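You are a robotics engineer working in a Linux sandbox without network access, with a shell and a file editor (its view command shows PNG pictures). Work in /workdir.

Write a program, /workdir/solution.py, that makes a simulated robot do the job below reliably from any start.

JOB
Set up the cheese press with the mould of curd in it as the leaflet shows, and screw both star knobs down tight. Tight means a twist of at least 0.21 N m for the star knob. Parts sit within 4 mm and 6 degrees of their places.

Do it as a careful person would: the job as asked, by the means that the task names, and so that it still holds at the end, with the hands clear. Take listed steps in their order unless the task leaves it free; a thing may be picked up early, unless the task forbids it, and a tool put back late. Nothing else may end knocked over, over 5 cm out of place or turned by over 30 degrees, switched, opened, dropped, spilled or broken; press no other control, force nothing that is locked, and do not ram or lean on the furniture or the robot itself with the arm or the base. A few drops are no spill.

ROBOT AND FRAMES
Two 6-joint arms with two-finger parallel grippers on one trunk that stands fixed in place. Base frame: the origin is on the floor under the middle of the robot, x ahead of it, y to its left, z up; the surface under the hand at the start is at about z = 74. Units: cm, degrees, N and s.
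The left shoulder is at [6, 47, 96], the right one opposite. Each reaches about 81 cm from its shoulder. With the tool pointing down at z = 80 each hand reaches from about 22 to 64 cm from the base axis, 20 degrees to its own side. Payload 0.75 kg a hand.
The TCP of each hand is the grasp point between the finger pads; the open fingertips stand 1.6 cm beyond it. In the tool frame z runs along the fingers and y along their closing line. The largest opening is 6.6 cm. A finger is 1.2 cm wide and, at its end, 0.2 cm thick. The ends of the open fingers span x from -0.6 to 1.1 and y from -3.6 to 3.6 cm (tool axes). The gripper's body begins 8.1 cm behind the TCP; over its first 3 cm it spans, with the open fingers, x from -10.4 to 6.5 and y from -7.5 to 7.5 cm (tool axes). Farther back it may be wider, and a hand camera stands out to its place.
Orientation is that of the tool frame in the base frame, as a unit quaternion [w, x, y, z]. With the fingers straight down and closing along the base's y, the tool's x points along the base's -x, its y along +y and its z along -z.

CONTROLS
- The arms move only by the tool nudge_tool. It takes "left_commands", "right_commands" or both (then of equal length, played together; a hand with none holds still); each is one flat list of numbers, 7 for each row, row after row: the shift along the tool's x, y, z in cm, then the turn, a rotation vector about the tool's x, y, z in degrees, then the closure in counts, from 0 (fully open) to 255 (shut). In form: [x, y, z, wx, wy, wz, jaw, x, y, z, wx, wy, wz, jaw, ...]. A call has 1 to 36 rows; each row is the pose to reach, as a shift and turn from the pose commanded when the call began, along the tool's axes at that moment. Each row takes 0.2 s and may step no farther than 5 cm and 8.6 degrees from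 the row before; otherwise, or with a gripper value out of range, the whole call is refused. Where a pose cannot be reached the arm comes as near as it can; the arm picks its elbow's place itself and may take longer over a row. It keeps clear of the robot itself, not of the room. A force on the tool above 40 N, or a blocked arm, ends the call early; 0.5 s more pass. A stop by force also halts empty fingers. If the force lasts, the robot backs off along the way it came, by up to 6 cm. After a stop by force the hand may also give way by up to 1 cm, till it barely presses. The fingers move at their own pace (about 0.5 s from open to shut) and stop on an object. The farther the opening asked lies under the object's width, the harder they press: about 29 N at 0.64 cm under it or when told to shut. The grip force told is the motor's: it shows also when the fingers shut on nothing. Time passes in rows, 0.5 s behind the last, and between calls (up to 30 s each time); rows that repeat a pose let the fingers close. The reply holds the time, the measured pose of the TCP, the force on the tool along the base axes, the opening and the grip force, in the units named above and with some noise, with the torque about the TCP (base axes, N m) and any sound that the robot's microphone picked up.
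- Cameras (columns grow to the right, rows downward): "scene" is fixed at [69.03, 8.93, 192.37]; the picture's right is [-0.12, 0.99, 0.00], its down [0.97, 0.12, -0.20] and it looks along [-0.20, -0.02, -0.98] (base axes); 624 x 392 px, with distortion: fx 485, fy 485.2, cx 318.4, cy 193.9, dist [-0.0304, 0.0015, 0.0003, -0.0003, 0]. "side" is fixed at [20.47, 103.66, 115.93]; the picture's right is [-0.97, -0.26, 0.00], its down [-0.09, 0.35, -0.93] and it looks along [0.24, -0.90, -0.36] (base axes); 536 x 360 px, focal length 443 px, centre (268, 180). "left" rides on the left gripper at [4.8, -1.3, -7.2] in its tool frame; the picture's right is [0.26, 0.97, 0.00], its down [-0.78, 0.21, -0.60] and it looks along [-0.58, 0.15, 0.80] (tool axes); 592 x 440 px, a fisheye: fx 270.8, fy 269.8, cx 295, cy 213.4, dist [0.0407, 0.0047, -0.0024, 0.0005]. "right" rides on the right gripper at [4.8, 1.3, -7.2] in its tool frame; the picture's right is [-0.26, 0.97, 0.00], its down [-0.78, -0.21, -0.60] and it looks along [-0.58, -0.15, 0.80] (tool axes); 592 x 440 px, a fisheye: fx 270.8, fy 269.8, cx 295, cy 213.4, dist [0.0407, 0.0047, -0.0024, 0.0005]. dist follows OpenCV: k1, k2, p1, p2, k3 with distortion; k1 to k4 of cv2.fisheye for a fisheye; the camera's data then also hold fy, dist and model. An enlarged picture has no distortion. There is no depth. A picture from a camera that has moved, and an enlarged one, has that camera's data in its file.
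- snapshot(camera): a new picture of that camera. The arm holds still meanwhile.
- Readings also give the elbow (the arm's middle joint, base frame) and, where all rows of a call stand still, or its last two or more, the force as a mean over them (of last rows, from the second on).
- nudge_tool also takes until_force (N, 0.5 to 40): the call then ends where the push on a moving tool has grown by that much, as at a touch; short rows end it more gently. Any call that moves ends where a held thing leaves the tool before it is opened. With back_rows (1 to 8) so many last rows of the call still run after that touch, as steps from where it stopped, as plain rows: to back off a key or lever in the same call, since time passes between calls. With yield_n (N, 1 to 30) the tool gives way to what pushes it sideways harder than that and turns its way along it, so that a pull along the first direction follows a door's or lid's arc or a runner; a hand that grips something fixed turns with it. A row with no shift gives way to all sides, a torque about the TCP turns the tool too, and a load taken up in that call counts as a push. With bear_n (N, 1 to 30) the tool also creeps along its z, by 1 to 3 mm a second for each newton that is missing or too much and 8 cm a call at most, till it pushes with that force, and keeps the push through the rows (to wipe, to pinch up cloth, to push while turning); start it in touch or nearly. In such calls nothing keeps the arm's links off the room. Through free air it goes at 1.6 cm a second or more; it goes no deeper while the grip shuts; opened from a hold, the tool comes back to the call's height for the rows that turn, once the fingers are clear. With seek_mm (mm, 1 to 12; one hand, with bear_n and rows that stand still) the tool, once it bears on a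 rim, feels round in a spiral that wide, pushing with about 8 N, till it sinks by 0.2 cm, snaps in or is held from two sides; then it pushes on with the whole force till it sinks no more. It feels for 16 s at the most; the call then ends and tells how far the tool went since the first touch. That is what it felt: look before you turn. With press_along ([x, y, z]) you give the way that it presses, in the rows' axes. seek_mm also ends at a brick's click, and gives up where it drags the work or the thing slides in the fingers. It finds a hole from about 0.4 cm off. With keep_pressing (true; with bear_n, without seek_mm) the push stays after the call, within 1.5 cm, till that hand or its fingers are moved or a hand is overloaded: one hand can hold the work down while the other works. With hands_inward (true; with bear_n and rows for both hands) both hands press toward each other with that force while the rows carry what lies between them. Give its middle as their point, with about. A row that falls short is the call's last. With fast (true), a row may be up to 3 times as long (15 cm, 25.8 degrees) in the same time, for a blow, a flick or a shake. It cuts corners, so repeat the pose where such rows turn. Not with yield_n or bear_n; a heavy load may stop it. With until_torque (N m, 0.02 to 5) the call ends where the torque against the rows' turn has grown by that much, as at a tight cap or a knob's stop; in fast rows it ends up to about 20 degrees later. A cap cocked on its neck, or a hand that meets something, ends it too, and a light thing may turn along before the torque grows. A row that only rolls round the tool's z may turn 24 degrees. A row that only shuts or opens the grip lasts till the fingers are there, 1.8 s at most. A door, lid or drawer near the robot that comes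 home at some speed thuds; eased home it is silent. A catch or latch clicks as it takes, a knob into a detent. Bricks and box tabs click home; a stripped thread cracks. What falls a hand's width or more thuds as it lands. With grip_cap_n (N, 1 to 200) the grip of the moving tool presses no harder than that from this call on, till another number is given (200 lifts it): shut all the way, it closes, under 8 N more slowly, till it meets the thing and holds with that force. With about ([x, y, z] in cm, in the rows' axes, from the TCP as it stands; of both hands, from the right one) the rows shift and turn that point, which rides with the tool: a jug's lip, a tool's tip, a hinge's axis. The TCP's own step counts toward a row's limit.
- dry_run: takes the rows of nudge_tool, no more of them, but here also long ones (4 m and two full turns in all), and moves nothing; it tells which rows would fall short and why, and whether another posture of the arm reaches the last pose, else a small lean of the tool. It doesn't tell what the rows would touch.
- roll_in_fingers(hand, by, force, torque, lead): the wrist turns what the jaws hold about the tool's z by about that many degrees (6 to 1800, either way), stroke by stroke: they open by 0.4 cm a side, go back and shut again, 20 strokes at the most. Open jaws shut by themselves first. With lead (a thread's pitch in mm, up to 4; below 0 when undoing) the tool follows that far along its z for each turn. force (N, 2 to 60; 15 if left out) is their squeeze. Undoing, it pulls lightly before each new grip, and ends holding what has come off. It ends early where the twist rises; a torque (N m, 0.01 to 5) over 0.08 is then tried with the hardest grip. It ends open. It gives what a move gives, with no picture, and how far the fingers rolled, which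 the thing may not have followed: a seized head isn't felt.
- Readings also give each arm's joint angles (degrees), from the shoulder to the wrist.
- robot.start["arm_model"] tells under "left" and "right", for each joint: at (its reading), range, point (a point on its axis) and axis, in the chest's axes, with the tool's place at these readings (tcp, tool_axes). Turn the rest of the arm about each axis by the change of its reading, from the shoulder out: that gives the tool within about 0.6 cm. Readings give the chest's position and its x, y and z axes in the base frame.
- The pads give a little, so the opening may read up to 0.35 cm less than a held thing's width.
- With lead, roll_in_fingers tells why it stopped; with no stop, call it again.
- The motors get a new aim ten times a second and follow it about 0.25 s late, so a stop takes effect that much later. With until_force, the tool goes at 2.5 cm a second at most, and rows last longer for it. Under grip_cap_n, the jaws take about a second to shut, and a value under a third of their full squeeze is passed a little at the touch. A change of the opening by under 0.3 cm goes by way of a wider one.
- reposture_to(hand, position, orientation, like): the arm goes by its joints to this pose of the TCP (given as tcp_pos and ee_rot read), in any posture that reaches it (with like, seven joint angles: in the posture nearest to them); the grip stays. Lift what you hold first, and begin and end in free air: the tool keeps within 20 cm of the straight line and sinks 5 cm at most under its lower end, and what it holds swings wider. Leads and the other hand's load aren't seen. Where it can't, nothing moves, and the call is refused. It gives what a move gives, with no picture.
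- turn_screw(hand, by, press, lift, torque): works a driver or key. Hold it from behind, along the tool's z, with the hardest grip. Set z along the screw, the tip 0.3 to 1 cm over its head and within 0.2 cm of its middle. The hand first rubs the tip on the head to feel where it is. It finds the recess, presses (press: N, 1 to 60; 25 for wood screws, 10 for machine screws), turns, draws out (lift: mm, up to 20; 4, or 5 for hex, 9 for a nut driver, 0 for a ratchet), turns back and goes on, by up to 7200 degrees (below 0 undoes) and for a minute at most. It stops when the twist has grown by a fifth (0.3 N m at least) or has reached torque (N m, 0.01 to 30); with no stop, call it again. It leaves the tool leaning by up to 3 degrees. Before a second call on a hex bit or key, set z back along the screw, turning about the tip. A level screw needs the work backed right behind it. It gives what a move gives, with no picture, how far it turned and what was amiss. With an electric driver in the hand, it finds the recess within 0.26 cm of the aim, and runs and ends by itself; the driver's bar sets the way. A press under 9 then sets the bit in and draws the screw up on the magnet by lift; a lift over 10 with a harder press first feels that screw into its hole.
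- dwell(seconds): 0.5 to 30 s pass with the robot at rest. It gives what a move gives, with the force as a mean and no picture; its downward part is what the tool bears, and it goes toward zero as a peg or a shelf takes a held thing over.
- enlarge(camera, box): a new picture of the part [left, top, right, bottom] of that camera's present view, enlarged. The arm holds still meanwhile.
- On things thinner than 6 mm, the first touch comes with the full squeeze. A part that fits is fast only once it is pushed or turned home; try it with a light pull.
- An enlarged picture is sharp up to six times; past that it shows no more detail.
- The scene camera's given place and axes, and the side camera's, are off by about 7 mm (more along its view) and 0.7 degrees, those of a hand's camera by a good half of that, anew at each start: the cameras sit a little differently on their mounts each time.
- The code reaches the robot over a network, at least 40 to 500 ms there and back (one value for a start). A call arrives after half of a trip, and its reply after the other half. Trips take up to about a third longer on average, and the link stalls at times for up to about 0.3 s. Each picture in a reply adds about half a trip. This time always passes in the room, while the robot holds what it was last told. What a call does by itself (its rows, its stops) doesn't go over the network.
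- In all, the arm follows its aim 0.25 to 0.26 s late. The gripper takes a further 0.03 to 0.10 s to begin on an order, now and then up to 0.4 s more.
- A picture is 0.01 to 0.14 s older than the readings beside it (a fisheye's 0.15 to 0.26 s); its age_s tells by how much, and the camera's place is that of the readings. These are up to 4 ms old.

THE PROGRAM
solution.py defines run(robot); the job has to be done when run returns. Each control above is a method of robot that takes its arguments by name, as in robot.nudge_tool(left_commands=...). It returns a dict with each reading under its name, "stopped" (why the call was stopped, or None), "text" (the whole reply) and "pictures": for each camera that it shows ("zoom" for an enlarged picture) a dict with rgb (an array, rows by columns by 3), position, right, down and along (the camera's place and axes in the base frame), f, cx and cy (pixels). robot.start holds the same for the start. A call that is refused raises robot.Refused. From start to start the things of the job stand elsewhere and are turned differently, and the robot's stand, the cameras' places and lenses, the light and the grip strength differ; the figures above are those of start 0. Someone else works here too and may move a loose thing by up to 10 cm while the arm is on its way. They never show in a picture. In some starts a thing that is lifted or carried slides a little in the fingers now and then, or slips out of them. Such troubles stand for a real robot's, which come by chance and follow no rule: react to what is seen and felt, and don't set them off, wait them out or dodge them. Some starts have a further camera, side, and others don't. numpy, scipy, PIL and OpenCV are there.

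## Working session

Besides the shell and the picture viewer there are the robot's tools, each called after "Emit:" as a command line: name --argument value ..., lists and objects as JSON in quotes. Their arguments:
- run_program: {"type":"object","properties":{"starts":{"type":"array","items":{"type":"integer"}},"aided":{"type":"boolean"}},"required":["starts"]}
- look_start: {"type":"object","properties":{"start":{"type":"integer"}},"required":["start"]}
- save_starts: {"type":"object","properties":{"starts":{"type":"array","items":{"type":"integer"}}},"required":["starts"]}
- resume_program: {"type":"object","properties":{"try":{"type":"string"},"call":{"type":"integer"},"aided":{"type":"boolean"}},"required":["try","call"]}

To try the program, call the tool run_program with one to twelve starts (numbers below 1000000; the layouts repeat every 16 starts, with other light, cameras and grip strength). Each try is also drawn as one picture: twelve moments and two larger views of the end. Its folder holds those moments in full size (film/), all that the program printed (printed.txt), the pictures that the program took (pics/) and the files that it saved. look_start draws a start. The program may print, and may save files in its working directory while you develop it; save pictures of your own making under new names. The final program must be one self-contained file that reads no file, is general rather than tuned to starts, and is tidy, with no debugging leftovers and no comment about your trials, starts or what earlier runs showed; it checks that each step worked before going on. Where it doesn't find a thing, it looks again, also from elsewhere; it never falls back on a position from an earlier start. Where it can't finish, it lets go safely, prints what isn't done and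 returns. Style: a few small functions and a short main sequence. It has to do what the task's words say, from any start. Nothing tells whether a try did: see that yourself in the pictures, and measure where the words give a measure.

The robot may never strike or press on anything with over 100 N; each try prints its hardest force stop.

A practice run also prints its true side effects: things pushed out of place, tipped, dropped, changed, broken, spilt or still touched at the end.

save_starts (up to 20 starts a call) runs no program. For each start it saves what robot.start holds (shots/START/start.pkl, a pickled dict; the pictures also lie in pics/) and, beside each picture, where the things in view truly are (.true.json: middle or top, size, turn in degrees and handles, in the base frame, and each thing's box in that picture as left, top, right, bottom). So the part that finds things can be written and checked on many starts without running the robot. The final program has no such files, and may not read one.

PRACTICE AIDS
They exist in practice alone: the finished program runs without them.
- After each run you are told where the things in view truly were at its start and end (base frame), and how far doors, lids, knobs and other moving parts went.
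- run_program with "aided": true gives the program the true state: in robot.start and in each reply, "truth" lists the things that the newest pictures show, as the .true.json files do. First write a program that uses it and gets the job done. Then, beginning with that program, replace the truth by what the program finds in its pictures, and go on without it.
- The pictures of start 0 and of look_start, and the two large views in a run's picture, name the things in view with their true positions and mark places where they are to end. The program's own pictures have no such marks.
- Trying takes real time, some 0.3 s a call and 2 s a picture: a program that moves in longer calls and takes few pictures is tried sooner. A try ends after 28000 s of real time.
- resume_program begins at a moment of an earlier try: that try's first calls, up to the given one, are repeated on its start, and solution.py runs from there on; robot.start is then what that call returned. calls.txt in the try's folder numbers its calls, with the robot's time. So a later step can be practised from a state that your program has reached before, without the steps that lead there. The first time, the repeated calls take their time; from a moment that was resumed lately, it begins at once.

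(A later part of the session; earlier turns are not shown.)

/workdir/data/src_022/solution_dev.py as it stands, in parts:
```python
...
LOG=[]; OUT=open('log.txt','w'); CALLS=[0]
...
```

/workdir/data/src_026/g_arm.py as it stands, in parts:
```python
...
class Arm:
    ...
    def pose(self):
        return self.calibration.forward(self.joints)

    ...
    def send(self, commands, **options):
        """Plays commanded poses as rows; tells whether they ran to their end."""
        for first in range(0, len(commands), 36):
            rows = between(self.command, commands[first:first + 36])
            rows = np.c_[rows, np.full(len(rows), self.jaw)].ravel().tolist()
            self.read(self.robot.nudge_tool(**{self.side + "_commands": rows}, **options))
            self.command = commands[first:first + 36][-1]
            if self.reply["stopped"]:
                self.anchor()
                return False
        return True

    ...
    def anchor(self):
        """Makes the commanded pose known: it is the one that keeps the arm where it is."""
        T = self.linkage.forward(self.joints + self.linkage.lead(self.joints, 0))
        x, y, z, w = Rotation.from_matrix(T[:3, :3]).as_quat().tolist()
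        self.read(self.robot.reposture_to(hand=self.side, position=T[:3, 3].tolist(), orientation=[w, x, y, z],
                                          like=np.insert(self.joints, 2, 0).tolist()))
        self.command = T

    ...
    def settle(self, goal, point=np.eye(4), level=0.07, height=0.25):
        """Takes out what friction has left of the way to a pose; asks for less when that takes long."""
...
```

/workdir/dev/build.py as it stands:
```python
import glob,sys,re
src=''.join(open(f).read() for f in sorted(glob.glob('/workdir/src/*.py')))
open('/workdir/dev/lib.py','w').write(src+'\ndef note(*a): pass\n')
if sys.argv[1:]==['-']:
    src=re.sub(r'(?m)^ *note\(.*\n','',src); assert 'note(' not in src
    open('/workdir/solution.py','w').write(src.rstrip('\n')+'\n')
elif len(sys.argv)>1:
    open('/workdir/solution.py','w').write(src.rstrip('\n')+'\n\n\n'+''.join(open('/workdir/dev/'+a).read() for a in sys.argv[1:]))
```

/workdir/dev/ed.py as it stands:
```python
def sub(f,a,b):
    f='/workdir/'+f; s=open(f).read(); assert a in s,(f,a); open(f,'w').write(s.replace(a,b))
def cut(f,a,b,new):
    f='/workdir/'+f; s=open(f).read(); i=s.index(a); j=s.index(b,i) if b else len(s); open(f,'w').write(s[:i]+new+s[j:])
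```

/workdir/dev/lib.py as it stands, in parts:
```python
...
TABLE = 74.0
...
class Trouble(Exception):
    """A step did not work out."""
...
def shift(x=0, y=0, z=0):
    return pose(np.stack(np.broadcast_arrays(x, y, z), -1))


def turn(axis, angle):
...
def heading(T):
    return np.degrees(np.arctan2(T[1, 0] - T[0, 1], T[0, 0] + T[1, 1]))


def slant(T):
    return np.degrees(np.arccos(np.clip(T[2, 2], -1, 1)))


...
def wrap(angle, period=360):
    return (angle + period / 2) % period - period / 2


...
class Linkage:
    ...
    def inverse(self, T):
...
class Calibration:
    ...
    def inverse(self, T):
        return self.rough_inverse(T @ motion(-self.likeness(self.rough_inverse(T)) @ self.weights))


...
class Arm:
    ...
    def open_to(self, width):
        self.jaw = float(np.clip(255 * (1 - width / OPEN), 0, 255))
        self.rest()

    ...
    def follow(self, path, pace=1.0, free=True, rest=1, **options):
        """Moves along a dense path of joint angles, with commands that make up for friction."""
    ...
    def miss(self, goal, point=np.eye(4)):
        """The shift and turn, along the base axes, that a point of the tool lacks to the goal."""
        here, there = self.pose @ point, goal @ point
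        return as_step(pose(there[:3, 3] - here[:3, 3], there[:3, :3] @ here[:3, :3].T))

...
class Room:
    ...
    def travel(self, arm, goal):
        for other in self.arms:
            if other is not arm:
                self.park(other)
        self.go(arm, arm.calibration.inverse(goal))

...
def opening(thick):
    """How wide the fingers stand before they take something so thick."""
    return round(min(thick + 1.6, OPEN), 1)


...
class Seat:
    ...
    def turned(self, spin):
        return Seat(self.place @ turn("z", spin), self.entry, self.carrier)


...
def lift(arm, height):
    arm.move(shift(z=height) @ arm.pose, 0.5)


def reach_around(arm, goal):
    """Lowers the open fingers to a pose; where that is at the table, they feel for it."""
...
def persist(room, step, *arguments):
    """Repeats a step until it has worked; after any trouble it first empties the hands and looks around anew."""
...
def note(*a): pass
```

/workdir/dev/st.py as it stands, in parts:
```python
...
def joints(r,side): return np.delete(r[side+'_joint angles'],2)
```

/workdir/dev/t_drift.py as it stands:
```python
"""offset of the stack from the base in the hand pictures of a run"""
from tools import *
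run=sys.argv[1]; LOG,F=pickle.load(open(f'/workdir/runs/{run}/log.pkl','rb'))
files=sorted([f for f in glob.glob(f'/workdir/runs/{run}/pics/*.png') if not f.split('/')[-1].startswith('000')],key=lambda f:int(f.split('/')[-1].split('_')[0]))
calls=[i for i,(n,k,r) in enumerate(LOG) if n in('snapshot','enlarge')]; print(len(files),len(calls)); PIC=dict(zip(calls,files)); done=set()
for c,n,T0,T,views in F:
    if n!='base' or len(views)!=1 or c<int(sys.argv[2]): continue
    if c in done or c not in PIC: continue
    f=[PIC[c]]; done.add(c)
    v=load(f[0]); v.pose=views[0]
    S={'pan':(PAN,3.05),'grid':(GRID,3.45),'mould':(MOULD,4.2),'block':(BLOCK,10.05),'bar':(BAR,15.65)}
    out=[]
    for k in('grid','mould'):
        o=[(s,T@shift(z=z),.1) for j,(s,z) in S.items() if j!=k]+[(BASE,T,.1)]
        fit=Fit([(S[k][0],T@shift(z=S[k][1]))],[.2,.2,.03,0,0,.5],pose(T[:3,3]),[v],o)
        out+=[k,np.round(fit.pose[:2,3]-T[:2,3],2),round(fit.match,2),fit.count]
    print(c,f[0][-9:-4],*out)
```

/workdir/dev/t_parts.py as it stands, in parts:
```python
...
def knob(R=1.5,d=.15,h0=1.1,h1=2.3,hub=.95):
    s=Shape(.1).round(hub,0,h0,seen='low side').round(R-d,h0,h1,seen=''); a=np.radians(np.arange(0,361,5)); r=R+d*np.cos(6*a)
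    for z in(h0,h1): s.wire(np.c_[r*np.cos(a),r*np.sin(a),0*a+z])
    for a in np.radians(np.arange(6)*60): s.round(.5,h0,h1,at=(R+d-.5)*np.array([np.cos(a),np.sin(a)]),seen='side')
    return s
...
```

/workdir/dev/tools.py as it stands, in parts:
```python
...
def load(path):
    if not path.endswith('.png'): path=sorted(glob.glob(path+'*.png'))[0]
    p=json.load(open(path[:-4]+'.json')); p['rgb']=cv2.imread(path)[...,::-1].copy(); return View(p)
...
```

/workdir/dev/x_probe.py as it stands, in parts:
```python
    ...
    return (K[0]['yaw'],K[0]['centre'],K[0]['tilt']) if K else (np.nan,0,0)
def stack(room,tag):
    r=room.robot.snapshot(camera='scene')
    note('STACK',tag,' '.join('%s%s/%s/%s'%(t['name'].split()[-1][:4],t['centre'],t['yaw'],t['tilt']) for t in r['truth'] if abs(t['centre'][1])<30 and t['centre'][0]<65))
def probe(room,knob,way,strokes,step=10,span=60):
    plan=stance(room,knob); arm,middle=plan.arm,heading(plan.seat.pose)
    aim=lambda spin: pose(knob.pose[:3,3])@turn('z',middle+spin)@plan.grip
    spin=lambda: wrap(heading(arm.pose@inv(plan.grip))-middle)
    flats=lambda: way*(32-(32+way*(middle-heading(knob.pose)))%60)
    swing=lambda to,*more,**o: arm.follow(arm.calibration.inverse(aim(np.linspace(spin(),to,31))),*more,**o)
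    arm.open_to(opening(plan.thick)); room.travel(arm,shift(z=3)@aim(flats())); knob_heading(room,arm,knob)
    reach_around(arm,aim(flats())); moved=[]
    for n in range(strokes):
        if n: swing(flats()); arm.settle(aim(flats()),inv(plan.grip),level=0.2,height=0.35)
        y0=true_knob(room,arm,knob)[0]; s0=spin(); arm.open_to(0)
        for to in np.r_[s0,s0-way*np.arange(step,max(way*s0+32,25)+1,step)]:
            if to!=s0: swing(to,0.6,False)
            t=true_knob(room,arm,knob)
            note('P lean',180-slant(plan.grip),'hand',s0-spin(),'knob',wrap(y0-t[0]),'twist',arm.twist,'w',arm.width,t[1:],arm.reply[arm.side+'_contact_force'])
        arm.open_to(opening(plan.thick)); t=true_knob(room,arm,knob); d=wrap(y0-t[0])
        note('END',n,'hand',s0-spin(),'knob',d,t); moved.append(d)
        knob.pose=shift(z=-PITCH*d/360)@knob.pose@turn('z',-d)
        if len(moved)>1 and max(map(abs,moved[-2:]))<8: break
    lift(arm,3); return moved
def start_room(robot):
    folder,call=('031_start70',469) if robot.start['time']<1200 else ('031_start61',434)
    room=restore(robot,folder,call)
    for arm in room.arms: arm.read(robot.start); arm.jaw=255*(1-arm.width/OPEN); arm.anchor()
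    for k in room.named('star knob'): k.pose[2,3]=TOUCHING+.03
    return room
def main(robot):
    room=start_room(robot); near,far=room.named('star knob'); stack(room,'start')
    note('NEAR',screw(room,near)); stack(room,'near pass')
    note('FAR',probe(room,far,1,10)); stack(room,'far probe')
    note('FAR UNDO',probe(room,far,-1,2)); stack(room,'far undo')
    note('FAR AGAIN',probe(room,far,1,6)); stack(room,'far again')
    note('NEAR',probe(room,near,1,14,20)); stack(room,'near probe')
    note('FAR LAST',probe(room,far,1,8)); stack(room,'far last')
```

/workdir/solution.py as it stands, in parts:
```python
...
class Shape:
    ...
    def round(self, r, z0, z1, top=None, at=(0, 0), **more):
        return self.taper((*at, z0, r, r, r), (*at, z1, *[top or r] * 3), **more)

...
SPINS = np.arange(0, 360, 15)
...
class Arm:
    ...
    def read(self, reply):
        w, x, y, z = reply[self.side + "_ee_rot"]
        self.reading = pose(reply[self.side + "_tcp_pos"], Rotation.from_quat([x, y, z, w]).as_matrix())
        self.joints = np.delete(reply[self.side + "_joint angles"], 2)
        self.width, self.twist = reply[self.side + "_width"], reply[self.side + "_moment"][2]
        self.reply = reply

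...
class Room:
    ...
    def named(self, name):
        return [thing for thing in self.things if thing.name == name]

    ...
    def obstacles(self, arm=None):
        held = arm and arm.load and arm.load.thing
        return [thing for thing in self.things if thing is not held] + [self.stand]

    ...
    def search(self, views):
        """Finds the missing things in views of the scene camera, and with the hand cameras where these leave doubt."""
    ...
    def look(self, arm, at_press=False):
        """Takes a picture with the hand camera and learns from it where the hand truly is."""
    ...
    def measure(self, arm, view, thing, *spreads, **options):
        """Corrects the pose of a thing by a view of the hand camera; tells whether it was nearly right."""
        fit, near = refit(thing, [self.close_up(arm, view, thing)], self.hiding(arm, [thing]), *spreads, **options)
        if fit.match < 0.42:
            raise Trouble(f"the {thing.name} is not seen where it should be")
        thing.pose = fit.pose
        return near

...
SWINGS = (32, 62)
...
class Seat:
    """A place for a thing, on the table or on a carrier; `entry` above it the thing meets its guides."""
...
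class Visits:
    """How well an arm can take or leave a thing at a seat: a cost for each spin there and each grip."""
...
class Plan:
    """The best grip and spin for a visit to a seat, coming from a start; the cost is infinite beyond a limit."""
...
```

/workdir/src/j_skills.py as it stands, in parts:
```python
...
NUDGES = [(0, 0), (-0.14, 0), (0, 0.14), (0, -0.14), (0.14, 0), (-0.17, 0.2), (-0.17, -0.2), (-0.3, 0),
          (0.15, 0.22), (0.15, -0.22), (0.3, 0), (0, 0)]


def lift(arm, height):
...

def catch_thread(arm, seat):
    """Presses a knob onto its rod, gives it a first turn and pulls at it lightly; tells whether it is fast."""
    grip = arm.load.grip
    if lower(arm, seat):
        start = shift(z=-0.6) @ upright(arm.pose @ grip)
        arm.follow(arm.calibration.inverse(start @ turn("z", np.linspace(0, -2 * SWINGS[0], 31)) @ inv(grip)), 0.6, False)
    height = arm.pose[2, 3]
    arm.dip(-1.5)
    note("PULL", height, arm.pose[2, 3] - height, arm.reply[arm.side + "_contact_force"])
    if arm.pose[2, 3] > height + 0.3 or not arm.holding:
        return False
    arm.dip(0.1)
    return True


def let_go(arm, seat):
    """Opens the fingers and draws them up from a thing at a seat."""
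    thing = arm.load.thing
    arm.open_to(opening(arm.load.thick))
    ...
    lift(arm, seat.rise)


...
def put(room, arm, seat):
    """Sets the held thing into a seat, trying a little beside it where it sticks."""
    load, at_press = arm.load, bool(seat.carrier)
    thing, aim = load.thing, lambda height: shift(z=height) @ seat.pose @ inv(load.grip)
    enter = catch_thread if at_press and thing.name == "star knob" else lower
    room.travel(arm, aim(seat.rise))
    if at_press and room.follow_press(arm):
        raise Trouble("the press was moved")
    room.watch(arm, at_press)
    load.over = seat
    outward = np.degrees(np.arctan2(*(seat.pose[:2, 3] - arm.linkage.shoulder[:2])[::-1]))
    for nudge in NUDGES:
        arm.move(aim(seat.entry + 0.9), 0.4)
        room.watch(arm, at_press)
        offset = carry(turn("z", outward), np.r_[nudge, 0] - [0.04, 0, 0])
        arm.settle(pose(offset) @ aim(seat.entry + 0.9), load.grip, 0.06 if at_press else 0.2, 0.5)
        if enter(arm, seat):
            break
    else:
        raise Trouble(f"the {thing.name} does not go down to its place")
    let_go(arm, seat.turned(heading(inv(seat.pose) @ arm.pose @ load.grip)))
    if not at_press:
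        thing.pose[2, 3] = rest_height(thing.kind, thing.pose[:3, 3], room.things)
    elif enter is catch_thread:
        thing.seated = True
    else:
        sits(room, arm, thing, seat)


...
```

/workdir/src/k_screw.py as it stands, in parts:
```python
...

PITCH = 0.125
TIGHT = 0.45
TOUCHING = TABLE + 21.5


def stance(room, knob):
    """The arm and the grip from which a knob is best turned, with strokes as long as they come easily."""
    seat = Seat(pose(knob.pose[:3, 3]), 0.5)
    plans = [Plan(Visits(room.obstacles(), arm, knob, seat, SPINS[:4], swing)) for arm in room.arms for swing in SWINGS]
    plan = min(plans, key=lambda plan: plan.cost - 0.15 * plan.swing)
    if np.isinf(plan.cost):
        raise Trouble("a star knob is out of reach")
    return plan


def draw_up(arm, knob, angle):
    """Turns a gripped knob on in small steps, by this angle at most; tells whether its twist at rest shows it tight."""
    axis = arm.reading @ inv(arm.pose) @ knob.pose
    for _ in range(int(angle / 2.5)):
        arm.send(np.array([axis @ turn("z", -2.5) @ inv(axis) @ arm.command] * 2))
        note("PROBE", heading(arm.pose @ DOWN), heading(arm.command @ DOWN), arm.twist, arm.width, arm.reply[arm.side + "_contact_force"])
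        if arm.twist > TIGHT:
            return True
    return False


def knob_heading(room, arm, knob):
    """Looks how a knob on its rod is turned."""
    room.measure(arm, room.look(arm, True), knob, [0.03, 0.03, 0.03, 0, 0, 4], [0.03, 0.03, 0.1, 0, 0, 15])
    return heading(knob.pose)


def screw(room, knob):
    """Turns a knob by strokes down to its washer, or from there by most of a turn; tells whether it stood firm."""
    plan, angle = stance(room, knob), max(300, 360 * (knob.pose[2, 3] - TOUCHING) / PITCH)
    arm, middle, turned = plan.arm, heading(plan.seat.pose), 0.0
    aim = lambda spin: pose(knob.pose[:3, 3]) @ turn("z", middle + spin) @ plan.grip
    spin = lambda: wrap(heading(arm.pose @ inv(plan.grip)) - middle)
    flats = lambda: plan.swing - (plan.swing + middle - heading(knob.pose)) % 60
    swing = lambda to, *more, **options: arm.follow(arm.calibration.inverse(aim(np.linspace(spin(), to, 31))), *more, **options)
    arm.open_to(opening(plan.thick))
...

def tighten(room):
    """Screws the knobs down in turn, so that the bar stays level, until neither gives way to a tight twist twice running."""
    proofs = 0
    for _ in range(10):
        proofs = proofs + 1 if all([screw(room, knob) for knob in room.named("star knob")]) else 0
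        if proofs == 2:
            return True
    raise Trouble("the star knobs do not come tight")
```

```bash
cd /workdir/dev && python3 build.py && timeout 500 python3 t_drift.py 031_start59 150 | cut -c1-110; grep -E "PLAN|TROUBLE|LOWER|STOPPED|TEXT|survey" ../runs/031_start59/log.txt | cut -c1-170
```

```text
179 179
150 _zoom grid [ 0.13 -0.08] 0.65 174 mould [-0.07 -0.05] 0.47 148
152 right grid [ 0.25 -0.08] 0.53 93 mould [ 0.02 -0.12] 0.55 102
155 right grid [0.33 0.27] 0.58 96 mould [ 0.02 -0.12] 0.54 112
163 right grid [0.17 0.09] 0.54 81 mould [-0.16  0.09] 0.79 93
182 _zoom grid [-0.03 -0.04] 0.67 174 mould [-0.26  0.14] 0.57 148
184 right grid [0.06 0.25] 0.55 26 mould [-0.13  0.09] 0.87 33
188 right grid [0.17 0.29] 0.5 29 mould [-0.18  0.08] 0.86 50
202 right grid [-0.11 -0.01] 0.46 22 mould [-0.12 -0.1 ] 0.9 29
209 _zoom grid [-0.04 -0.06] 0.76 174 mould [-0.25 -0.06] 0.85 148
227 _zoom grid [-0.05 -0.07] 0.69 174 mould [-0.27 -0.06] 0.83 148
229 _left grid [-0.32 -0.63] 0.33 78 mould [0.05 0.02] 0.0 80
232 _left grid [-0.06 -0.08] 0.33 72 mould [-0.25 -0.45] 0.21 76
243 _left grid [-0.05 -0.09] 0.72 76 mould [-0.1  -0.08] 0.73 81
258 _zoom grid [-0.04 -0.06] 0.77 174 mould [-0.25 -0.07] 0.82 148
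260 right grid [ 0. -0.] 0.0 0 mould [ 0. -0.] 0.0 0
264 right grid [0.01 0.  ] 0.0 0 mould [0.01 0.  ] 0.0 0
278 right grid [ 0. -0.] 0.0 0 mould [ 0. -0.] 0.0 0
298 _zoom grid [-0.01 -0.03] 0.55 174 mould [0.32 0.7 ] 0.52 148
300 right grid [-0.01  0.  ] 0.0 0 mould [-0.06 -0.15] 0.85 22
304 right grid [ 0.12 -0.05] 0.76 5 mould [-0.1  -0.14] 0.76 45
320 right grid [ 0.13 -0.05] 0.72 4 mould [-0.11 -0.14] 0.81 35
336 _zoom grid [-0.04 -0.07] 0.77 174 mould [-0.25 -0.07] 0.85 148
338 right grid [-0.01 -0.  ] 0.0 0 mould [-0.01 -0.  ] 0.0 0
342 right grid [-0.02 -0.02] 0.0 0 mould [-0.02 -0.03] 0.0 0
349 right grid [-0. -0.] 0.0 0 mould [-0.01 -0.  ] 0.0 0
373 _zoom grid [-0.01 -0.03] 0.67 174 mould [-0.25 -0.07] 0.66 148
375 right grid [-0.03 -0.03] 0.27 63 mould [-0.09 -0.08] 0.4 80
379 right grid [-0.   -0.03] 0.37 54 mould [-0.07 -0.08] 0.43 76
390 right grid [ 0.01 -0.05] 0.32 62 mould [-0.06 -0.08] 0.43 77
402 right grid [-0.11 -0.24] 0.37 63 mould [0.25 0.1 ] 0.36 80
471 _zoom grid [-0.05 -0.13] 0.48 174 mould [-0.26 -0.11] 0.33 148
473 _left grid [-0.  0.] 0.0 0 mould [-0.  0.] 0.0 0
477 _left grid [ 0. -0.] 0.0 0 mould [ 0. -0.] 0.0 0
505 _zoom grid [-0.01 -0.1 ] 0.38 174 mould [-0.1   0.28] 0.19 148
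507 _left grid [0.12 0.13] 0.86 102 mould [-0.05 -0.18] 0.65 59
511 _left grid [0.11 0.18] 0.79 106 mould [-0.07 -0.12] 0.69 59
524 _left grid [ 0.06 -0.11] 0.82 109 mould [-0.06 -0.15] 0.67 57
590 _left grid [0. 0.] 0.0 0 mould [0. 0.] 0.0 0
710 _left grid [ 0.01 -0.13] 0.76 115 mould [-0.09 -0.11] 0.68 59
731 _left grid [-0. -0.] 0.0 0 mould [-0. -0.] 0.0 0
762 _left grid [ 0.02 -0.1 ] 0.73 115 mould [-0.1  -0.12] 0.67 59
782 _left grid [ 0.06 -0.11] 0.79 55 mould [-0.13 -0.07] 0.47 61
787 _left grid [-0. -0.] 0.0 0 mould [-0. -0.] 0.0 0
818 _left grid [0. 0.] 0.0 0 mould [0. 0.] 0.0 0
823 _left grid [ 0.04 -0.1 ] 0.78 108 mould [-0.11 -0.16] 0.65 56
837 _left grid [ 0.05 -0.12] 0.76 55 mould [-0.13 -0.08] 0.44 61
842 _left grid [0. 0.] 0.0 0 mould [0. 0.] 0.0 0
865 _left grid [0. 0.] 0.0 0 mould [0. 0.] 0.0 0
870 _left grid [ 0.04 -0.1 ] 0.79 108 mould [-0.12 -0.16] 0.68 56
884 _left grid [ 0.06 -0.12] 0.82 53 mould [-0.13 -0.08] 0.46 64
889 _left grid [0. 0.] 0.0 0 mould [0. 0.] 0.0 0
911 _left grid [-0. -0.] 0.0 0 mould [-0. -0.] 0.0 0
 33 survey base(42.7,7.4,74.0,158) leaf(70.5,15.0,74.0,-5) boar(54.4,-22.6,74.0,-169) grid(60.1,34.4,74.0,98) foll(28.5,-27.6,74.0,0) pan(37.7,35.4,74.0,28) bar(49.0,56.2
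 33 PLAN whey pan [37.71 35.4  74.  ] left lean 0.0 cost 1.44 grip [-3.35 -5.36  2.55] to [42.69  7.44 77.1 ]
 51 LOWER True [-0.06 -0.    0.  ] elbow 72.4 F 7.9
 55 PLAN draining grid [60.1  34.38 74.  ] left lean 30.0 cost 38.24 grip [-5.88  1.45  3.8 ] to [42.69  7.44 77.5 ]
 80 LOWER True [ 0.14 -0.11  0.17] elbow 99.1 F 6.6
 84 PLAN mould [ 29.87 -12.59  74.  ] left lean 10.0 cost 6.16 grip [1.56 3.66 7.28] to [42.69  7.44 78.3 ]
 94 STOPPED nudge_tool stopped in row 1 (left hand): the held thing left the tool; the commanded pose is now the measured one
 96 TROUBLE the mould is not in the fingers
106 survey base(42.7,7.4,74.0,158) grid(42.7,7.4,77.5,-21) pan(42.7,7.4,77.1,-22) leaf(70.5,15.0,74.0,-5) boar(54.4,-22.6,74.0,-169) foll(28.5,-27.6,74.0,0) bar(49.0,56.2
106 PLAN mould [34.85 -4.82 74.  ] left lean 0.0 cost 0.56 grip [-0.68  3.91  7.35] to [42.69  7.44 78.3 ]
132 LOWER True [ 0.   -0.13  0.03] elbow 77.4 F 12.4
136 PLAN follower [ 28.51 -27.63  74.  ] right lean 25.0 cost 15.78 grip [ 0.01 -0.01  3.87] to [42.69  7.44 83.3 ]
159 LOWER True [-0.02  0.26 -0.01] elbow 41.8 F 12.6
163 PLAN pressing block [ 67.   -14.89  74.  ] right lean 40.0 cost 21.2 grip [-0.1  -0.06  4.88] to [42.69  7.44 84.1 ]
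198 LOWER True [-0.27  0.02  0.09] elbow 65.5 F 3.2
202 PLAN cross bar [49.   56.16 74.  ] left lean 0.0 cost 1.89 grip [1.65 0.   2.2 ] to [42.69  7.44 89.75]
207 TROUBLE the cross bar is not seen where it should be
215 survey base(42.7,7.4,74.0,158) grid(42.7,7.4,77.5,-21) pan(42.7,7.4,77.1,-22) foll(42.7,7.4,83.3,-66) moul(42.7,7.4,78.3,8) bloc(42.7,7.4,84.1,23) leaf(70.5,15.0,74.0
215 PLAN cross bar [49.94 47.59 74.  ] left lean 0.0 cost 1.67 grip [1.65 0.   2.2 ] to [42.69  7.44 89.75]
239 LOWER True [-0.   -0.08  0.03] elbow 63.6 F 10.3
243 PLAN spring [ 70.43 -24.62  74.  ] right lean 50.0 cost 28.86 grip [-0.27 -0.27  2.98] to [51.98  3.74 91.75]
274 LOWER True [0.08 0.07 0.39] elbow 69.2 F 6.4
278 PLAN spring [ 40.84 -15.89  74.  ] right lean 35.0 cost 20.11 grip [ 0.09 -0.15  3.06] to [33.4  11.13 91.75]
316 LOWER True [-0.16  0.09 -0.1 ] elbow 59.5 F 4.0
321 PLAN washer [ 51.94 -22.7   75.8 ] right lean 50.0 cost 27.11 grip [ 0.16 -0.6   1.18] to [51.98  3.74 94.95]
345 LOWER True [-0.02 -0.06  0.06] elbow 57.7 F 0.4
350 PLAN washer [ 56.8  -21.68  75.8 ] right lean 35.0 cost 19.16 grip [-0.46 -0.79  0.9 ] to [33.4  11.13 94.95]
387 LOWER False [0.07 0.1  1.39] elbow 54.8 F 7.8
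398 LOWER True [-0.   -0.03  0.02] elbow 59.0 F 1.4
403 PLAN star knob [ 44.89 -38.46  74.  ] right lean 0.0 cost 1.27 grip [-0.17  0.3   2.6 ] to [31. -4. 74.]
427 LOWER True [ 0.21  0.36 -0.03] elbow 79.8 F 6.1
429 PLAN star knob [46.01 -8.8  74.  ] right lean 0.0 cost 0.46 grip [-0.18 -0.3   2.6 ] to [39. -8. 74.]
454 LOWER True [0.03 0.1  0.  ] elbow 76.0 F 13.0
456 PLAN star knob [39. -8. 74.] left lean 40.0 cost 21.59 grip [-0.19  0.32  2.59] to [51.98  3.74 96.05]
484 LOWER True [-0.04  0.06 -0.03] elbow 54.3 F 5.7
489 PLAN star knob [31. -4. 74.] left lean 0.0 cost 0.99 grip [-0.17  0.3   2.6 ] to [33.4  11.13 96.05]
514 LOWER True [-0.06 -0.03  0.02] elbow 79.7 F 8.0
775 STOPPED nudge_tool stopped in row 12 (left hand): the torque grew by the amount asked; the commanded pose is now the measured one
812 STOPPED nudge_tool stopped in row 3 (left hand): the torque grew by the amount asked; the commanded pose is now the measured one
830 STOPPED nudge_tool stopped in row 7 (left hand): the torque grew by the amount asked; the commanded pose is now the measured one
858 STOPPED nudge_tool stopped in row 3 (left hand): the torque grew by the amount asked; the commanded pose is now the measured one
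877 STOPPED nudge_tool stopped in row 6 (left hand): the torque grew by the amount asked; the commanded pose is now the measured one
895 STOPPED nudge_tool stopped in row 3 (left hand): the torque grew by the amount asked; the commanded pose is now the measured one
904 STOPPED nudge_tool stopped in row 3 (left hand): the torque grew by the amount asked; the commanded pose is now the measured one
```

```bash
cd /workdir && cp -r src data/src_031 && cat dev/ed.py && cat > /tmp/e1.py <<'EOF'
import sys; sys.path.insert(0,'/workdir/dev')
from ed import *
sub('src/g_arm.py','''            if self.reply["stopped"]:
                self.anchor()''','''            if self.reply["stopped"] or "short by" in self.reply["text"]:
                self.anchor()''')
sub('src/j_skills.py','''          (0.15, 0.22), (0.15, -0.22), (0.3, 0), (0, 0)]
''','''          (0.15, 0.22), (0.15, -0.22), (0.3, 0), (0, 0)]
LOOSELY_GUIDED = ("draining grid", "mould", "follower", "pressing block")
''')
sub('src/j_skills.py','''def catch_thread(arm, seat):''','''def centre(arm, seat):
    """Eases off a load that rests in its seat and slides it to the middle of its guides."""
    goal = pose((seat.pose - arm.pose @ arm.load.grip)[:3, 3] * [1, 1, 0]) @ arm.pose
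    arm.send(np.array([shift(z=0.3) @ arm.command] * 2))
    arm.settle(goal, arm.load.grip, 0.06, 1)
    note("CENTRED", (arm.pose @ arm.load.grip - seat.pose)[:3, 3], "F", arm.reply[arm.side + "_contact_force"])


def catch_thread(arm, seat):''')
sub('src/j_skills.py','''    let_go(arm, seat.turned(heading(inv(seat.pose) @ arm.pose @ load.grip)))
''','''    if at_press and thing.name in LOOSELY_GUIDED:
        centre(arm, seat)
    let_go(arm, seat.turned(heading(inv(seat.pose) @ arm.pose @ load.grip)))
''')
EOF
cd /workdir && python3 /tmp/e1.py; grep -n "short by" runs/031_start*/log.txt | cut -c1-260 | head -30; grep -c "short by" runs/031_start*/log.txt
```

```text
def sub(f,a,b):
    f='/workdir/'+f; s=open(f).read(); assert a in s,(f,a); open(f,'w').write(s.replace(a,b))
def cut(f,a,b,new):
    f='/workdir/'+f; s=open(f).read(); i=s.index(a); j=s.index(b,i) if b else len(s); open(f,'w').write(s[:i]+new+s[j:])
runs/031_start70/log.txt:867:785 TEXT right hand out of reach, approached as far as the arm can: row 1 (row 1: the arm can't take that pose from this posture; short by 0.0 cm and 3.0 degrees)
runs/031_start59/log.txt:0
runs/031_start61/log.txt:0
runs/031_start64/log.txt:0
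runs/031_start65/log.txt:0
runs/031_start66/log.txt:0
runs/031_start67/log.txt:0
runs/031_start68/log.txt:0
runs/031_start70/log.txt:1
runs/031_start71/log.txt:0
runs/031_start73/log.txt:0
runs/031_start74/log.txt:0
runs/031_start79/log.txt:0
```

```bash
cd /workdir && cat > /tmp/sb.py <<'EOF'
import pickle,glob,re
n=0
for f in sorted(glob.glob('/workdir/runs/0[23]*/log.pkl')):
    try: LOG=pickle.load(open(f,'rb')); LOG=LOG[0] if isinstance(LOG,tuple) else LOG
    except Exception as e: print(f,e); continue
    n+=1
    for i,(nm,k,r) in enumerate(LOG):
        t=r.get('text','')
        if 'short by' in t or 'out of reach' in t:
            rows=len(k.get('left_commands') or k.get('right_commands') or [])//7
            print(f.split('/')[-2],i,nm,rows,r.get('stopped'),[l[:330] for l in t.splitlines() if 'short by' in l or 'out of reach' in l])
print(n)
EOF
python3 /tmp/sb.py | cut -c1-420 | tail -50
```

```text
022_start41 569 nudge_tool 4 None ["right hand out of reach, approached as far as the arm can: row 2 (row 2: the arm would meet the robot's body; short by 0.6 cm and 0.0 degrees)"]
025_start2 196 nudge_tool 4 None ['left hand out of reach, approached as far as the arm can: row 3 (row 3: joint 2 at its end (1 is at the shoulder); short by 0.4 cm and 0.0 degrees)']
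031_start70 785 nudge_tool 2 None ["right hand out of reach, approached as far as the arm can: row 1 (row 1: the arm can't take that pose from this posture; short by 0.0 cm and 3.0 degrees)"]
032_start70 281 nudge_tool 2 None ["right hand out of reach, approached as far as the arm can: row 1 (row 1: the arm can't take that pose from this posture; short by 0.0 cm and 3.0 degrees)"]
53
```

```bash
cd /workdir && sed -n 862,876p runs/031_start70/log.txt | cut -c1-200; cat > /tmp/e2.py <<'EOF'
import sys; sys.path.insert(0,'/workdir/dev')
from ed import *
cut('src/k_screw.py','PITCH = 0.125','def stance','''PITCH = 0.125
TIGHT = 0.4
TOUCHING = TABLE + 21.5


''')
cut('src/k_screw.py','def draw_up','def knob_heading','')
cut('src/k_screw.py','def screw(room, knob):','def tighten','''def stroke(arm, knob, aim, spin, end):
    """Grips a knob and turns it to the end of a swing, near its seat step by step; stops where its twist shows it tight.

    `aim` gives the pose of the tool for a spin, and `spin` tells the present one.
    """
    swing = lambda to, *more, **options: arm.follow(arm.calibration.inverse(aim(np.linspace(spin(), to, 31))), *more, **options)
    arm.open_to(0)
    if knob.pose[2, 3] > TOUCHING + 0.15 and swing(end, 0.9, False, until_torque=0.3):
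        return False
    for to in np.arange(spin() - 10, min(end - 5, spin() - 11), -10):
        swing(to, 0.6, False)
        note("PROBE", spin(), arm.twist, arm.width, arm.reply[arm.side + "_contact_force"])
        if arm.twist > TIGHT:
            return True
    return False


def screw(room, knob):
    """Turns a knob by strokes down to its washer, or from there by most of a turn; tells whether it stood firm."""
    plan, angle = stance(room, knob), max(300, 360 * (knob.pose[2, 3] - TOUCHING) / PITCH)
    arm, middle, turned = plan.arm, heading(plan.seat.pose), 0.0
    aim = lambda spin: pose(knob.pose[:3, 3]) @ turn("z", middle + spin) @ plan.grip
    spin = lambda: wrap(heading(arm.pose @ inv(plan.grip)) - middle)
    flats = lambda: plan.swing - (plan.swing + middle - heading(knob.pose)) % 60
    arm.open_to(opening(plan.thick))
    room.travel(arm, shift(z=3) @ aim(flats()))
    before, tight = knob_heading(room, arm, knob), False
    reach_around(arm, aim(flats()))
    while turned < angle and not tight:
        if turned:
            arm.follow(arm.calibration.inverse(aim(np.linspace(spin(), flats(), 31))))
            arm.settle(aim(flats()), inv(plan.grip), level=0.2, height=0.35)
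        tight = stroke(arm, knob, aim, spin, -plan.swing)
        step = max(flats() - spin(), 0.1)
        note("STROKE", arm.side, 180 - slant(plan.grip), plan.swing, step, knob.pose[2, 3] - TABLE, arm.width, arm.twist, arm.joints[2], arm.miss(aim(spin()), inv(plan.grip))[:3])
        knob.pose, turned = shift(z=-PITCH * step / 360) @ knob.pose @ turn("z", -step), turned + step
        arm.open_to(opening(plan.thick))
    lift(arm, 3)
    if tight and knob.pose[2, 3] > TOUCHING + 0.3:
        raise Trouble("a star knob jams before it is down")
    firm = tight and abs(wrap(knob_heading(room, arm, knob) - before, 60)) < 6
    note("FIRM", tight, firm, turned, wrap(before - heading(knob.pose), 60))
    return firm


''')
EOF
python3 /tmp/e2.py; cat src/k_screw.py
```

```text
780   jaw 0 -> 3.16
781 STOPPED nudge_tool stopped in row 14 (right hand): the torque grew by the amount asked; the commanded pose is now the measured one
783 PROBE -18.72 -17.72 0.18 3.13 [-2.0, -2.6, -3.7]
784 PROBE -19.02 -20.22 0.78 3.13 [0.8, -0.7, -4.1]
784 STROKE right 0.0 62 52.4 21.34 3.13 0.78 62.7 [-0.2   0.13  0.13]
785 TEXT right hand out of reach, approached as far as the arm can: row 1 (row 1: the arm can't take that pose from this posture; short by 0.0 cm and 3.0 degrees)
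785   jaw 4.7 -> 4.69
786   moved [-0.01 -0.02 -0.51 -0.16  0.11 -0.02] F [-2.6, -4.5, -2.7]
788   fit base match 0.72 n 196 moved [-0.1   0.01 -0.12  0.01 -0.08  0.01] sd [0.05 0.04 0.05 0.06 0.08 0.04]
788   calib miss [-0.04 -0.02 -0.02  0.06  0.04 -0.02] left [-0.02 -0.01 -0.01  0.03  0.02 -0.01] noise [0.05 0.09]
789   fit star knob match 0.51 n 129 moved [ 0.04 -0.03  0.03  0.    0.   -7.46] sd [0.   0.   0.01 0.   0.   0.16]
789   fit star knob match 0.9 n 130 moved [ 0.05 -0.04  0.03  0.    0.   -7.59] sd [0.   0.   0.01 0.   0.   0.13]
789   fit star knob match 0.9 n 128 moved [ 0.05 -0.04  0.03  0.    0.   12.4 ] sd [0.   0.   0.01 0.   0.   0.13]
789   fit star knob match 0.23 n 133 moved [  0.    -0.01   0.06   0.     0.   -19.6 ] sd [0.01 0.01 0.02 0.   0.   0.25]
789 FIRM True True 52.4 0.0
# ---------------------------------------------------------------- screwing

PITCH = 0.125
TIGHT = 0.4
TOUCHING = TABLE + 21.5


def stance(room, knob):
    """The arm and the grip from which a knob is best turned, with strokes as long as they come easily."""
    seat = Seat(pose(knob.pose[:3, 3]), 0.5)
    plans = [Plan(Visits(room.obstacles(), arm, knob, seat, SPINS[:4], swing)) for arm in room.arms for swing in SWINGS]
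    plan = min(plans, key=lambda plan: plan.cost - 0.15 * plan.swing)
    if np.isinf(plan.cost):
        raise Trouble("a star knob is out of reach")
    return plan


def knob_heading(room, arm, knob):
    """Looks how a knob on its rod is turned."""
    room.measure(arm, room.look(arm, True), knob, [0.03, 0.03, 0.03, 0, 0, 4], [0.03, 0.03, 0.1, 0, 0, 15])
    return heading(knob.pose)


def stroke(arm, knob, aim, spin, end):
    """Grips a knob and turns it to the end of a swing, near its seat step by step; stops where its twist shows it tight.

    `aim` gives the pose of the tool for a spin, and `spin` tells the present one.
    """
    swing = lambda to, *more, **options: arm.follow(arm.calibration.inverse(aim(np.linspace(spin(), to, 31))), *more, **options)
    arm.open_to(0)
    if knob.pose[2, 3] > TOUCHING + 0.15 and swing(end, 0.9, False, until_torque=0.3):
        return False
    for to in np.arange(spin() - 10, min(end - 5, spin() - 11), -10):
        swing(to, 0.6, False)
        note("PROBE", spin(), arm.twist, arm.width, arm.reply[arm.side + "_contact_force"])
        if arm.twist > TIGHT:
            return True
    return False


def screw(room, knob):
    """Turns a knob by strokes down to its washer, or from there by most of a turn; tells whether it stood firm."""
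    plan, angle = stance(room, knob), max(300, 360 * (knob.pose[2, 3] - TOUCHING) / PITCH)
    arm, middle, turned = plan.arm, heading(plan.seat.pose), 0.0
    aim = lambda spin: pose(knob.pose[:3, 3]) @ turn("z", middle + spin) @ plan.grip
    spin = lambda: wrap(heading(arm.pose @ inv(plan.grip)) - middle)
    flats = lambda: plan.swing - (plan.swing + middle - heading(knob.pose)) % 60
    arm.open_to(opening(plan.thick))
    room.travel(arm, shift(z=3) @ aim(flats()))
    before, tight = knob_heading(room, arm, knob), False
    reach_around(arm, aim(flats()))
    while turned < angle and not tight:
        if turned:
            arm.follow(arm.calibration.inverse(aim(np.linspace(spin(), flats(), 31))))
            arm.settle(aim(flats()), inv(plan.grip), level=0.2, height=0.35)
        tight = stroke(arm, knob, aim, spin, -plan.swing)
        step = max(flats() - spin(), 0.1)
        note("STROKE", arm.side, 180 - slant(plan.grip), plan.swing, step, knob.pose[2, 3] - TABLE, arm.width, arm.twist, arm.joints[2], arm.miss(aim(spin()), inv(plan.grip))[:3])
        knob.pose, turned = shift(z=-PITCH * step / 360) @ knob.pose @ turn("z", -step), turned + step
        arm.open_to(opening(plan.thick))
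    lift(arm, 3)
    if tight and knob.pose[2, 3] > TOUCHING + 0.3:
        raise Trouble("a star knob jams before it is down")
    firm = tight and abs(wrap(knob_heading(room, arm, knob) - before, 60)) < 6
    note("FIRM", tight, firm, turned, wrap(before - heading(knob.pose), 60))
    return firm


def tighten(room):
    """Screws the knobs down in turn, so that the bar stays level, until neither gives way to a tight twist twice running."""
    proofs = 0
    for _ in range(10):
        proofs = proofs + 1 if all([screw(room, knob) for knob in room.named("star knob")]) else 0
        if proofs == 2:
            return True
    raise Trouble("the star knobs do not come tight")
```

```bash
cd /workdir && cat > src/k_screw.py <<'EOF'
# ---------------------------------------------------------------- screwing

PITCH = 0.125
TIGHT = 0.4
TOUCHING = TABLE + 21.5


class Stance:
    """The arm and the grip from which a knob is best turned, with strokes as long as they come easily."""

    def __init__(self, room, knob):
        seat = Seat(pose(knob.pose[:3, 3]), 0.5)
        plans = [Plan(Visits(room.obstacles(), arm, knob, seat, SPINS[:4], swing)) for arm in room.arms for swing in SWINGS]
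        plan = min(plans, key=lambda plan: plan.cost - 0.15 * plan.swing)
        if np.isinf(plan.cost):
            raise Trouble("a star knob is out of reach")
        self.knob, self.arm, self.grip, self.opening = knob, plan.arm, plan.grip, opening(plan.thick)
        self.middle, self.reach = heading(plan.seat.pose), plan.swing

    @property
    def spin(self):
        return wrap(heading(self.arm.pose @ inv(self.grip)) - self.middle)

    @property
    def flats(self):
        """The spin farthest back at which the fingers meet two flats of the knob."""
        return self.reach - (self.reach + self.middle - heading(self.knob.pose)) % 60

    def aim(self, spin):
        return pose(self.knob.pose[:3, 3]) @ turn("z", self.middle + spin) @ self.grip

    def swing(self, spin, *more, **options):
        return self.arm.follow(self.arm.calibration.inverse(self.aim(np.linspace(self.spin, spin, 31))), *more, **options)

    def stroke(self):
        """Grips the knob and turns it to the end of the swing, near its seat step by step; stops when it feels tight."""
        self.arm.open_to(0)
        if self.arm.width < 2.5:
            raise Trouble("a star knob is not in the fingers")
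        if self.knob.pose[2, 3] > TOUCHING + 0.15 and self.swing(-self.reach, 0.9, False, until_torque=0.3):
            return False
        for spin in np.arange(self.spin - 10, min(-self.reach - 5, self.spin - 11), -10):
            self.swing(spin, 0.6, False)
            note("PROBE", self.spin, self.arm.twist, self.arm.width, self.arm.reply[self.arm.side + "_contact_force"])
            if self.arm.twist > TIGHT:
                return True
        return False


def knob_heading(room, arm, knob):
    """Looks how a knob on its rod is turned."""
    room.measure(arm, room.look(arm, True), knob, [0.03, 0.03, 0.03, 0, 0, 4], [0.03, 0.03, 0.1, 0, 0, 15])
    return heading(knob.pose)


def screw(room, knob):
    """Turns a knob by strokes down to its washer, or from there by most of a turn; tells whether it stood firm."""
    stance, angle = Stance(room, knob), max(300, 360 * (knob.pose[2, 3] - TOUCHING) / PITCH)
    arm, turned, tight = stance.arm, 0.0, False
    arm.open_to(stance.opening)
    room.travel(arm, shift(z=3) @ stance.aim(stance.flats))
    before = knob_heading(room, arm, knob)
    reach_around(arm, stance.aim(stance.flats))
    while turned < angle and not tight:
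        if turned:
            stance.swing(stance.flats)
            arm.settle(stance.aim(stance.flats), inv(stance.grip), level=0.2, height=0.35)
        tight = stance.stroke()
        step = max(stance.flats - stance.spin, 0.1)
        note("STROKE", arm.side, 180 - slant(stance.grip), stance.reach, step, knob.pose[2, 3] - TABLE, arm.width, arm.twist, arm.joints[2], arm.miss(stance.aim(stance.spin), inv(stance.grip))[:3])
        knob.pose, turned = shift(z=-PITCH * step / 360) @ knob.pose @ turn("z", -step), turned + step
        arm.open_to(stance.opening)
        if norm(arm.miss(stance.aim(stance.spin), inv(stance.grip))[:2]) > 0.8:
            raise Trouble("the hand has strayed from a star knob")
    lift(arm, 3)
    if tight and knob.pose[2, 3] > TOUCHING + 0.3:
        raise Trouble("a star knob jams before it is down")
    firm = tight and abs(wrap(knob_heading(room, arm, knob) - before, 60)) < 6
    note("FIRM", tight, firm, turned, wrap(before - heading(knob.pose), 60))
    return firm


def tighten(room):
    """Screws the knobs down in turn, so that the bar stays level, until neither gives way to a tight twist twice running."""
    proofs = 0
    for _ in range(12):
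        proofs = proofs + 1 if all([screw(room, knob) for knob in room.named("star knob")]) else 0
        if proofs == 2:
            return True
    raise Trouble("the star knobs do not come tight")


EOF
python3 - <<'EOF'
import re,glob,numpy as np
v=[]
for f in glob.glob('/workdir/runs/031_*/log.txt'):
    for l in open(f):
        m=re.search(r'STROKE .*\[(.*)\]',l)
        if m: a=np.array(m[1].split(),float); v.append((np.hypot(*a[:2]),f[-14:-8]))
v.sort(); print(len(v),[(round(a,2),b) for a,b in v[-25:]])
EOF
python3 dev/build.py rec.py && python3 -c "import ast;ast.parse(open('/workdir/solution.py').read())"
```

```text
768 [(np.float64(0.28), 'tart65'), (np.float64(0.28), 'tart70'), (np.float64(0.28), 'tart79'), (np.float64(0.28), 'tart71'), (np.float64(0.29), 'tart71'), (np.float64(0.29), 'tart68'), (np.float64(0.3), 'tart64'), (np.float64(0.3), 'tart79'), (np.float64(0.3), 'tart74'), (np.float64(0.3), 'tart74'), (np.float64(0.32), 'tart61'), (np.float64(0.32), 'tart79'), (np.float64(0.32), 'tart70'), (np.float64(0.32), 'tart79'), (np.float64(0.32), 'tart59'), (np.float64(0.35), 'tart79'), (np.float64(0.35), 'tart79'), (np.float64(0.4), 'tart71'), (np.float64(0.42), 'tart71'), (np.float64(0.55), 'tart65'), (np.float64(1.58), 'tart70'), (np.float64(1.71), 'tart70'), (np.float64(1.85), 'tart70'), (np.float64(2.27), 'tart70'), (np.float64(2.6), 'tart70')]
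```

```bash
cd /workdir && python3 - <<'EOF'
s=open('dev/x_probe.py').read()
keep=s[s.index('def stack'):s.index('def probe')]+s[s.index('def start_room'):s.index('def main')]
open('dev/x_tight.py','w').write(keep+'''def main(robot):
    room=start_room(robot); stack(room,'start')
    note('RESULT',persist(room,tighten)); stack(room,'end')
''')
EOF
python3 dev/build.py rec.py x_tight.py
```

```text
(no output)
```

Emit:
resume_program --try "031_start70" --call 661 --aided true

```text
start 70: the program ran to its end; ended at 1393 s after 217 calls; force stops 0; side effects: none; picture: runs/033_start70/film.png
truly, at the start (base frame, cm): press base middle [41.7, -7.6, 85.2], turned -18.0 degrees; whey pan middle [39.1, 13.5, 75.2], turned -100.0 degrees; draining grid middle [55.7, 14.0, 76.1], turned -108.0 degrees; cheese mould middle [37.8, -28.7, 77.6], turned -53.0 degrees; follower middle [30.9, -40.6, 76.0], turned -80.0 degrees; pressing block middle [50.1, -24.7, 76.8], turned -124.0 degrees; cross bar middle [47.1, 31.9, 75.0], turned 171.0 degrees; spring middle [41.9, -41.4, 75.6], turned 126.0 degrees; brass washer middle [56.7, -44.8, 76.0], turned -90.0 degrees; spring middle [59.2, -25.8, 75.6], turned 39.0 degrees; brass washer middle [51.7, -44.8, 76.0], turned -90.0 degrees; star knob middle [77.3, -47.1, 75.1], turned -141.0 degrees; star knob middle [68.4, -28.0, 75.1], turned 41.0 degrees; peg board middle [54.2, -45.3, 75.2], turned -180.0 degrees; leaflet middle [77.5, -1.3, 87.3], turned -97.0 degrees
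truly, at the end (base frame, cm): press base middle [41.7, -7.6, 85.2], turned -18.0 degrees; whey pan middle [41.6, -7.5, 78.3], turned 163.0 degrees; draining grid middle [41.8, -7.6, 79.6], turned 163.0 degrees; cheese mould middle [41.8, -7.6, 81.9], turned -29.0 degrees; follower middle [41.8, -7.5, 85.2], turned -52.0 degrees; pressing block middle [41.9, -7.5, 86.8], turned -97.0 degrees; cross bar middle [41.8, -7.5, 90.6], turned -17.0 degrees; spring middle [51.3, -10.6, 93.4], turned -178.0 degrees; brass washer middle [51.3, -10.7, 95.2], turned -58.0 degrees; star knob middle [51.2, -10.6, 96.6], turned -19.0 degrees; star knob middle [32.2, -4.5, 96.4], turned -144.0 degrees; leaflet middle [77.5, -1.3, 87.3], turned -97.0 degrees; folded green t-shirt middle [41.2, 75.5, 77.1], turned -89.0 degrees; folded green t-shirt middle [41.5, 75.9, 75.0], turned -91.0 degrees; peg board middle [54.1, -45.3, 75.2], turned -180.0 degrees
```

```bash
cd /workdir; grep -E "PROBE|STROKE|FIRM|RESULT|TEXT|STOPPED|TROUBLE|cpu" runs/033_start70/log.txt | cut -c1-150 | awk '{ if ($2=="PROBE") printf "%s:%s ", $3, $4; else print }'; grep STACK runs/033_start70/log.txt | cut -c1-600
```

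```text
47.96:0.02 37.96:0.06 27.77:0.04 18.07:0.07 8.18:0.08 -2.02:0.07 -12.13:0.1 -21.84:0.06 -31.86:0.02 -41.87:0.08 -52.19:0.07 -61.79:0.1 492 STROKE right 0.0 62 119.52 21.56 3.19 0.1 64.1 [ 0.01  0.09 -0.05]
48.55:0.06 38.56:0.04 28.57:0.08 18.27:0.05 8.48:0.07 -1.61:0.05 -11.52:0.04 -21.33:0.06 -31.35:0.07 -41.78:0.08 -51.39:0.1 -61.18:0.06 507 STROKE right 0.0 62 119.39 21.52 3.14 0.06 63.8 [-0.03  0.16  0.1 ]
48.85:0.03 38.76:0.05 29.07:0.06 19.17:0.05 8.98:0.04 -0.92:0.06 -11.13:0.06 -20.84:0.07 -30.96:0.11 -40.77:0.02 -50.88:0.03 -60.79:0.04 522 STROKE right 0.0 62 119.61 21.48 3.17 0.04 63.9 [0.02 0.09 0.02]
524 FIRM False False 358.52 -1.48
3.58:0.04 -6.5:0.03 -16.56:0.05 -26.61:0.11 -36.19:0.1 538 STROKE right 25.0 32 50.04 21.58 3.14 0.1 54.7 [ 0.02 -0.04  0.12]
13.92:0.11 4.26:0.19 -5.65:0.33 -15.17:0.46 545 STROKE right 25.0 32 38.98 21.56 3.16 0.46 62.8 [-0.07  0.01 -0.03]
550 FIRM True False 89.02 28.66
48.73:0.06 38.94:0.09 28.86:0.09 18.88:0.1 9.09:0.09 -1.31:0.13 -11.12:0.09 -21.04:0.05 -30.96:0.08 -40.87:0.09 -50.98:0.09 -61.28:0.09 571 STROKE right 0.0 62 120.37 21.41 3.13 0.09 64.0 [-0.04  0.11  0.19]
49.34:0.1 39.15:0.1 29.46:0.04 19.08:0.06 9.09:0.09 -0.91:0.11 -10.72:0.09 -20.74:0.08 -30.75:0.11 -40.87:0.11 -50.99:0.12 -61.08:0.09 586 STROKE right 0.0 62 119.81 21.37 3.17 0.09 64.1 [-0.06  0.17 -0.06]
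49.73:0.08 39.35:0.11 29.76:0.12 19.47:0.11 9.58:0.11 -0.21:0.14 -10.42:0.1 -20.24:0.16 -30.16:0.12 -40.37:0.11 -50.39:0.11 -59.19:0.43 601 STROKE right 0.0 62 118.11 21.33 3.16 0.43 63.9 [ 0.03 -0.02 -0.12]
606 FIRM True False 358.29 -7.44
-23.34:0.4 -33.05:0.58 616 STROKE right 25.0 32 18.53 21.54 3.1 0.58 55.0 [-0.13  0.03 -0.07]
621 FIRM True True 18.53 2.31
-2.13:0.4 -10.73:0.7 631 STROKE right 0.0 62 17.21 21.31 3.11 0.7 62.4 [-0.03  0.06 -0.17]
632 TEXT right hand out of reach, approached as far as the arm can: row 1 (row 1: the arm can't take that pose from this posture; short by 0.0 cm and 
637 FIRM True True 17.21 -0.04
-24.77:0.47 647 STROKE right 25.0 32 8.53 21.55 3.12 0.47 59.7 [ 0.12  0.05 -0.02]
652 FIRM True True 8.53 1.12
-1.44:0.51 661 STROKE right 0.0 62 8.06 21.3 3.11 0.51 62.4 [-0.07  0.1   0.05]
666 FIRM True True 8.06 0.0
-25.39:0.46 680 STROKE right 25.0 32 8.38 21.51 3.13 0.46 59.5 [-0.08  0.06 -0.07]
685 FIRM True True 8.38 1.31
685 RESULT None
686 cpu 10.66 sim 1391.8
472 STACK start base[41.7, -7.6, 85.2]/-18.0/0 pan[41.6, -7.5, 78.3]/163.0/0 grid[41.7, -7.6, 79.6]/163.0/0 moul[41.8, -7.5, 81.9]/-29.0/0 foll[41.8, -7.5, 85.3]/-52.0/0 bloc[41.8, -7.4, 86.9]/-97.0/0 bar[41.8, -7.5, 90.7]/-17.0/0 spri[51.3, -10.6, 93.4]/-177.0/0 wash[51.3, -10.6, 95.2]/-58.0/0 knob[51.2, -10.6, 96.6]/74.0/0 knob[32.2, -4.6, 96.6]/-152.0/0
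686 STACK end base[41.7, -7.6, 85.2]/-18.0/0 pan[41.6, -7.5, 78.3]/163.0/0 grid[41.8, -7.6, 79.6]/163.0/0 moul[41.8, -7.6, 81.9]/-29.0/0 foll[41.8, -7.5, 85.2]/-52.0/0 bloc[41.9, -7.5, 86.8]/-97.0/1 bar[41.8, -7.5, 90.6]/-17.0/1 spri[51.3, -10.6, 93.4]/-178.0/1 wash[51.3, -10.7, 95.2]/-58.0/0 knob[51.2, -10.6, 96.6]/-19.0/0 knob[32.2, -4.5, 96.4]/-144.0/0
```

```bash
cd /workdir && python3 dev/build.py rec.py && cp -r src data/src_034
```

```text
(no output)
```

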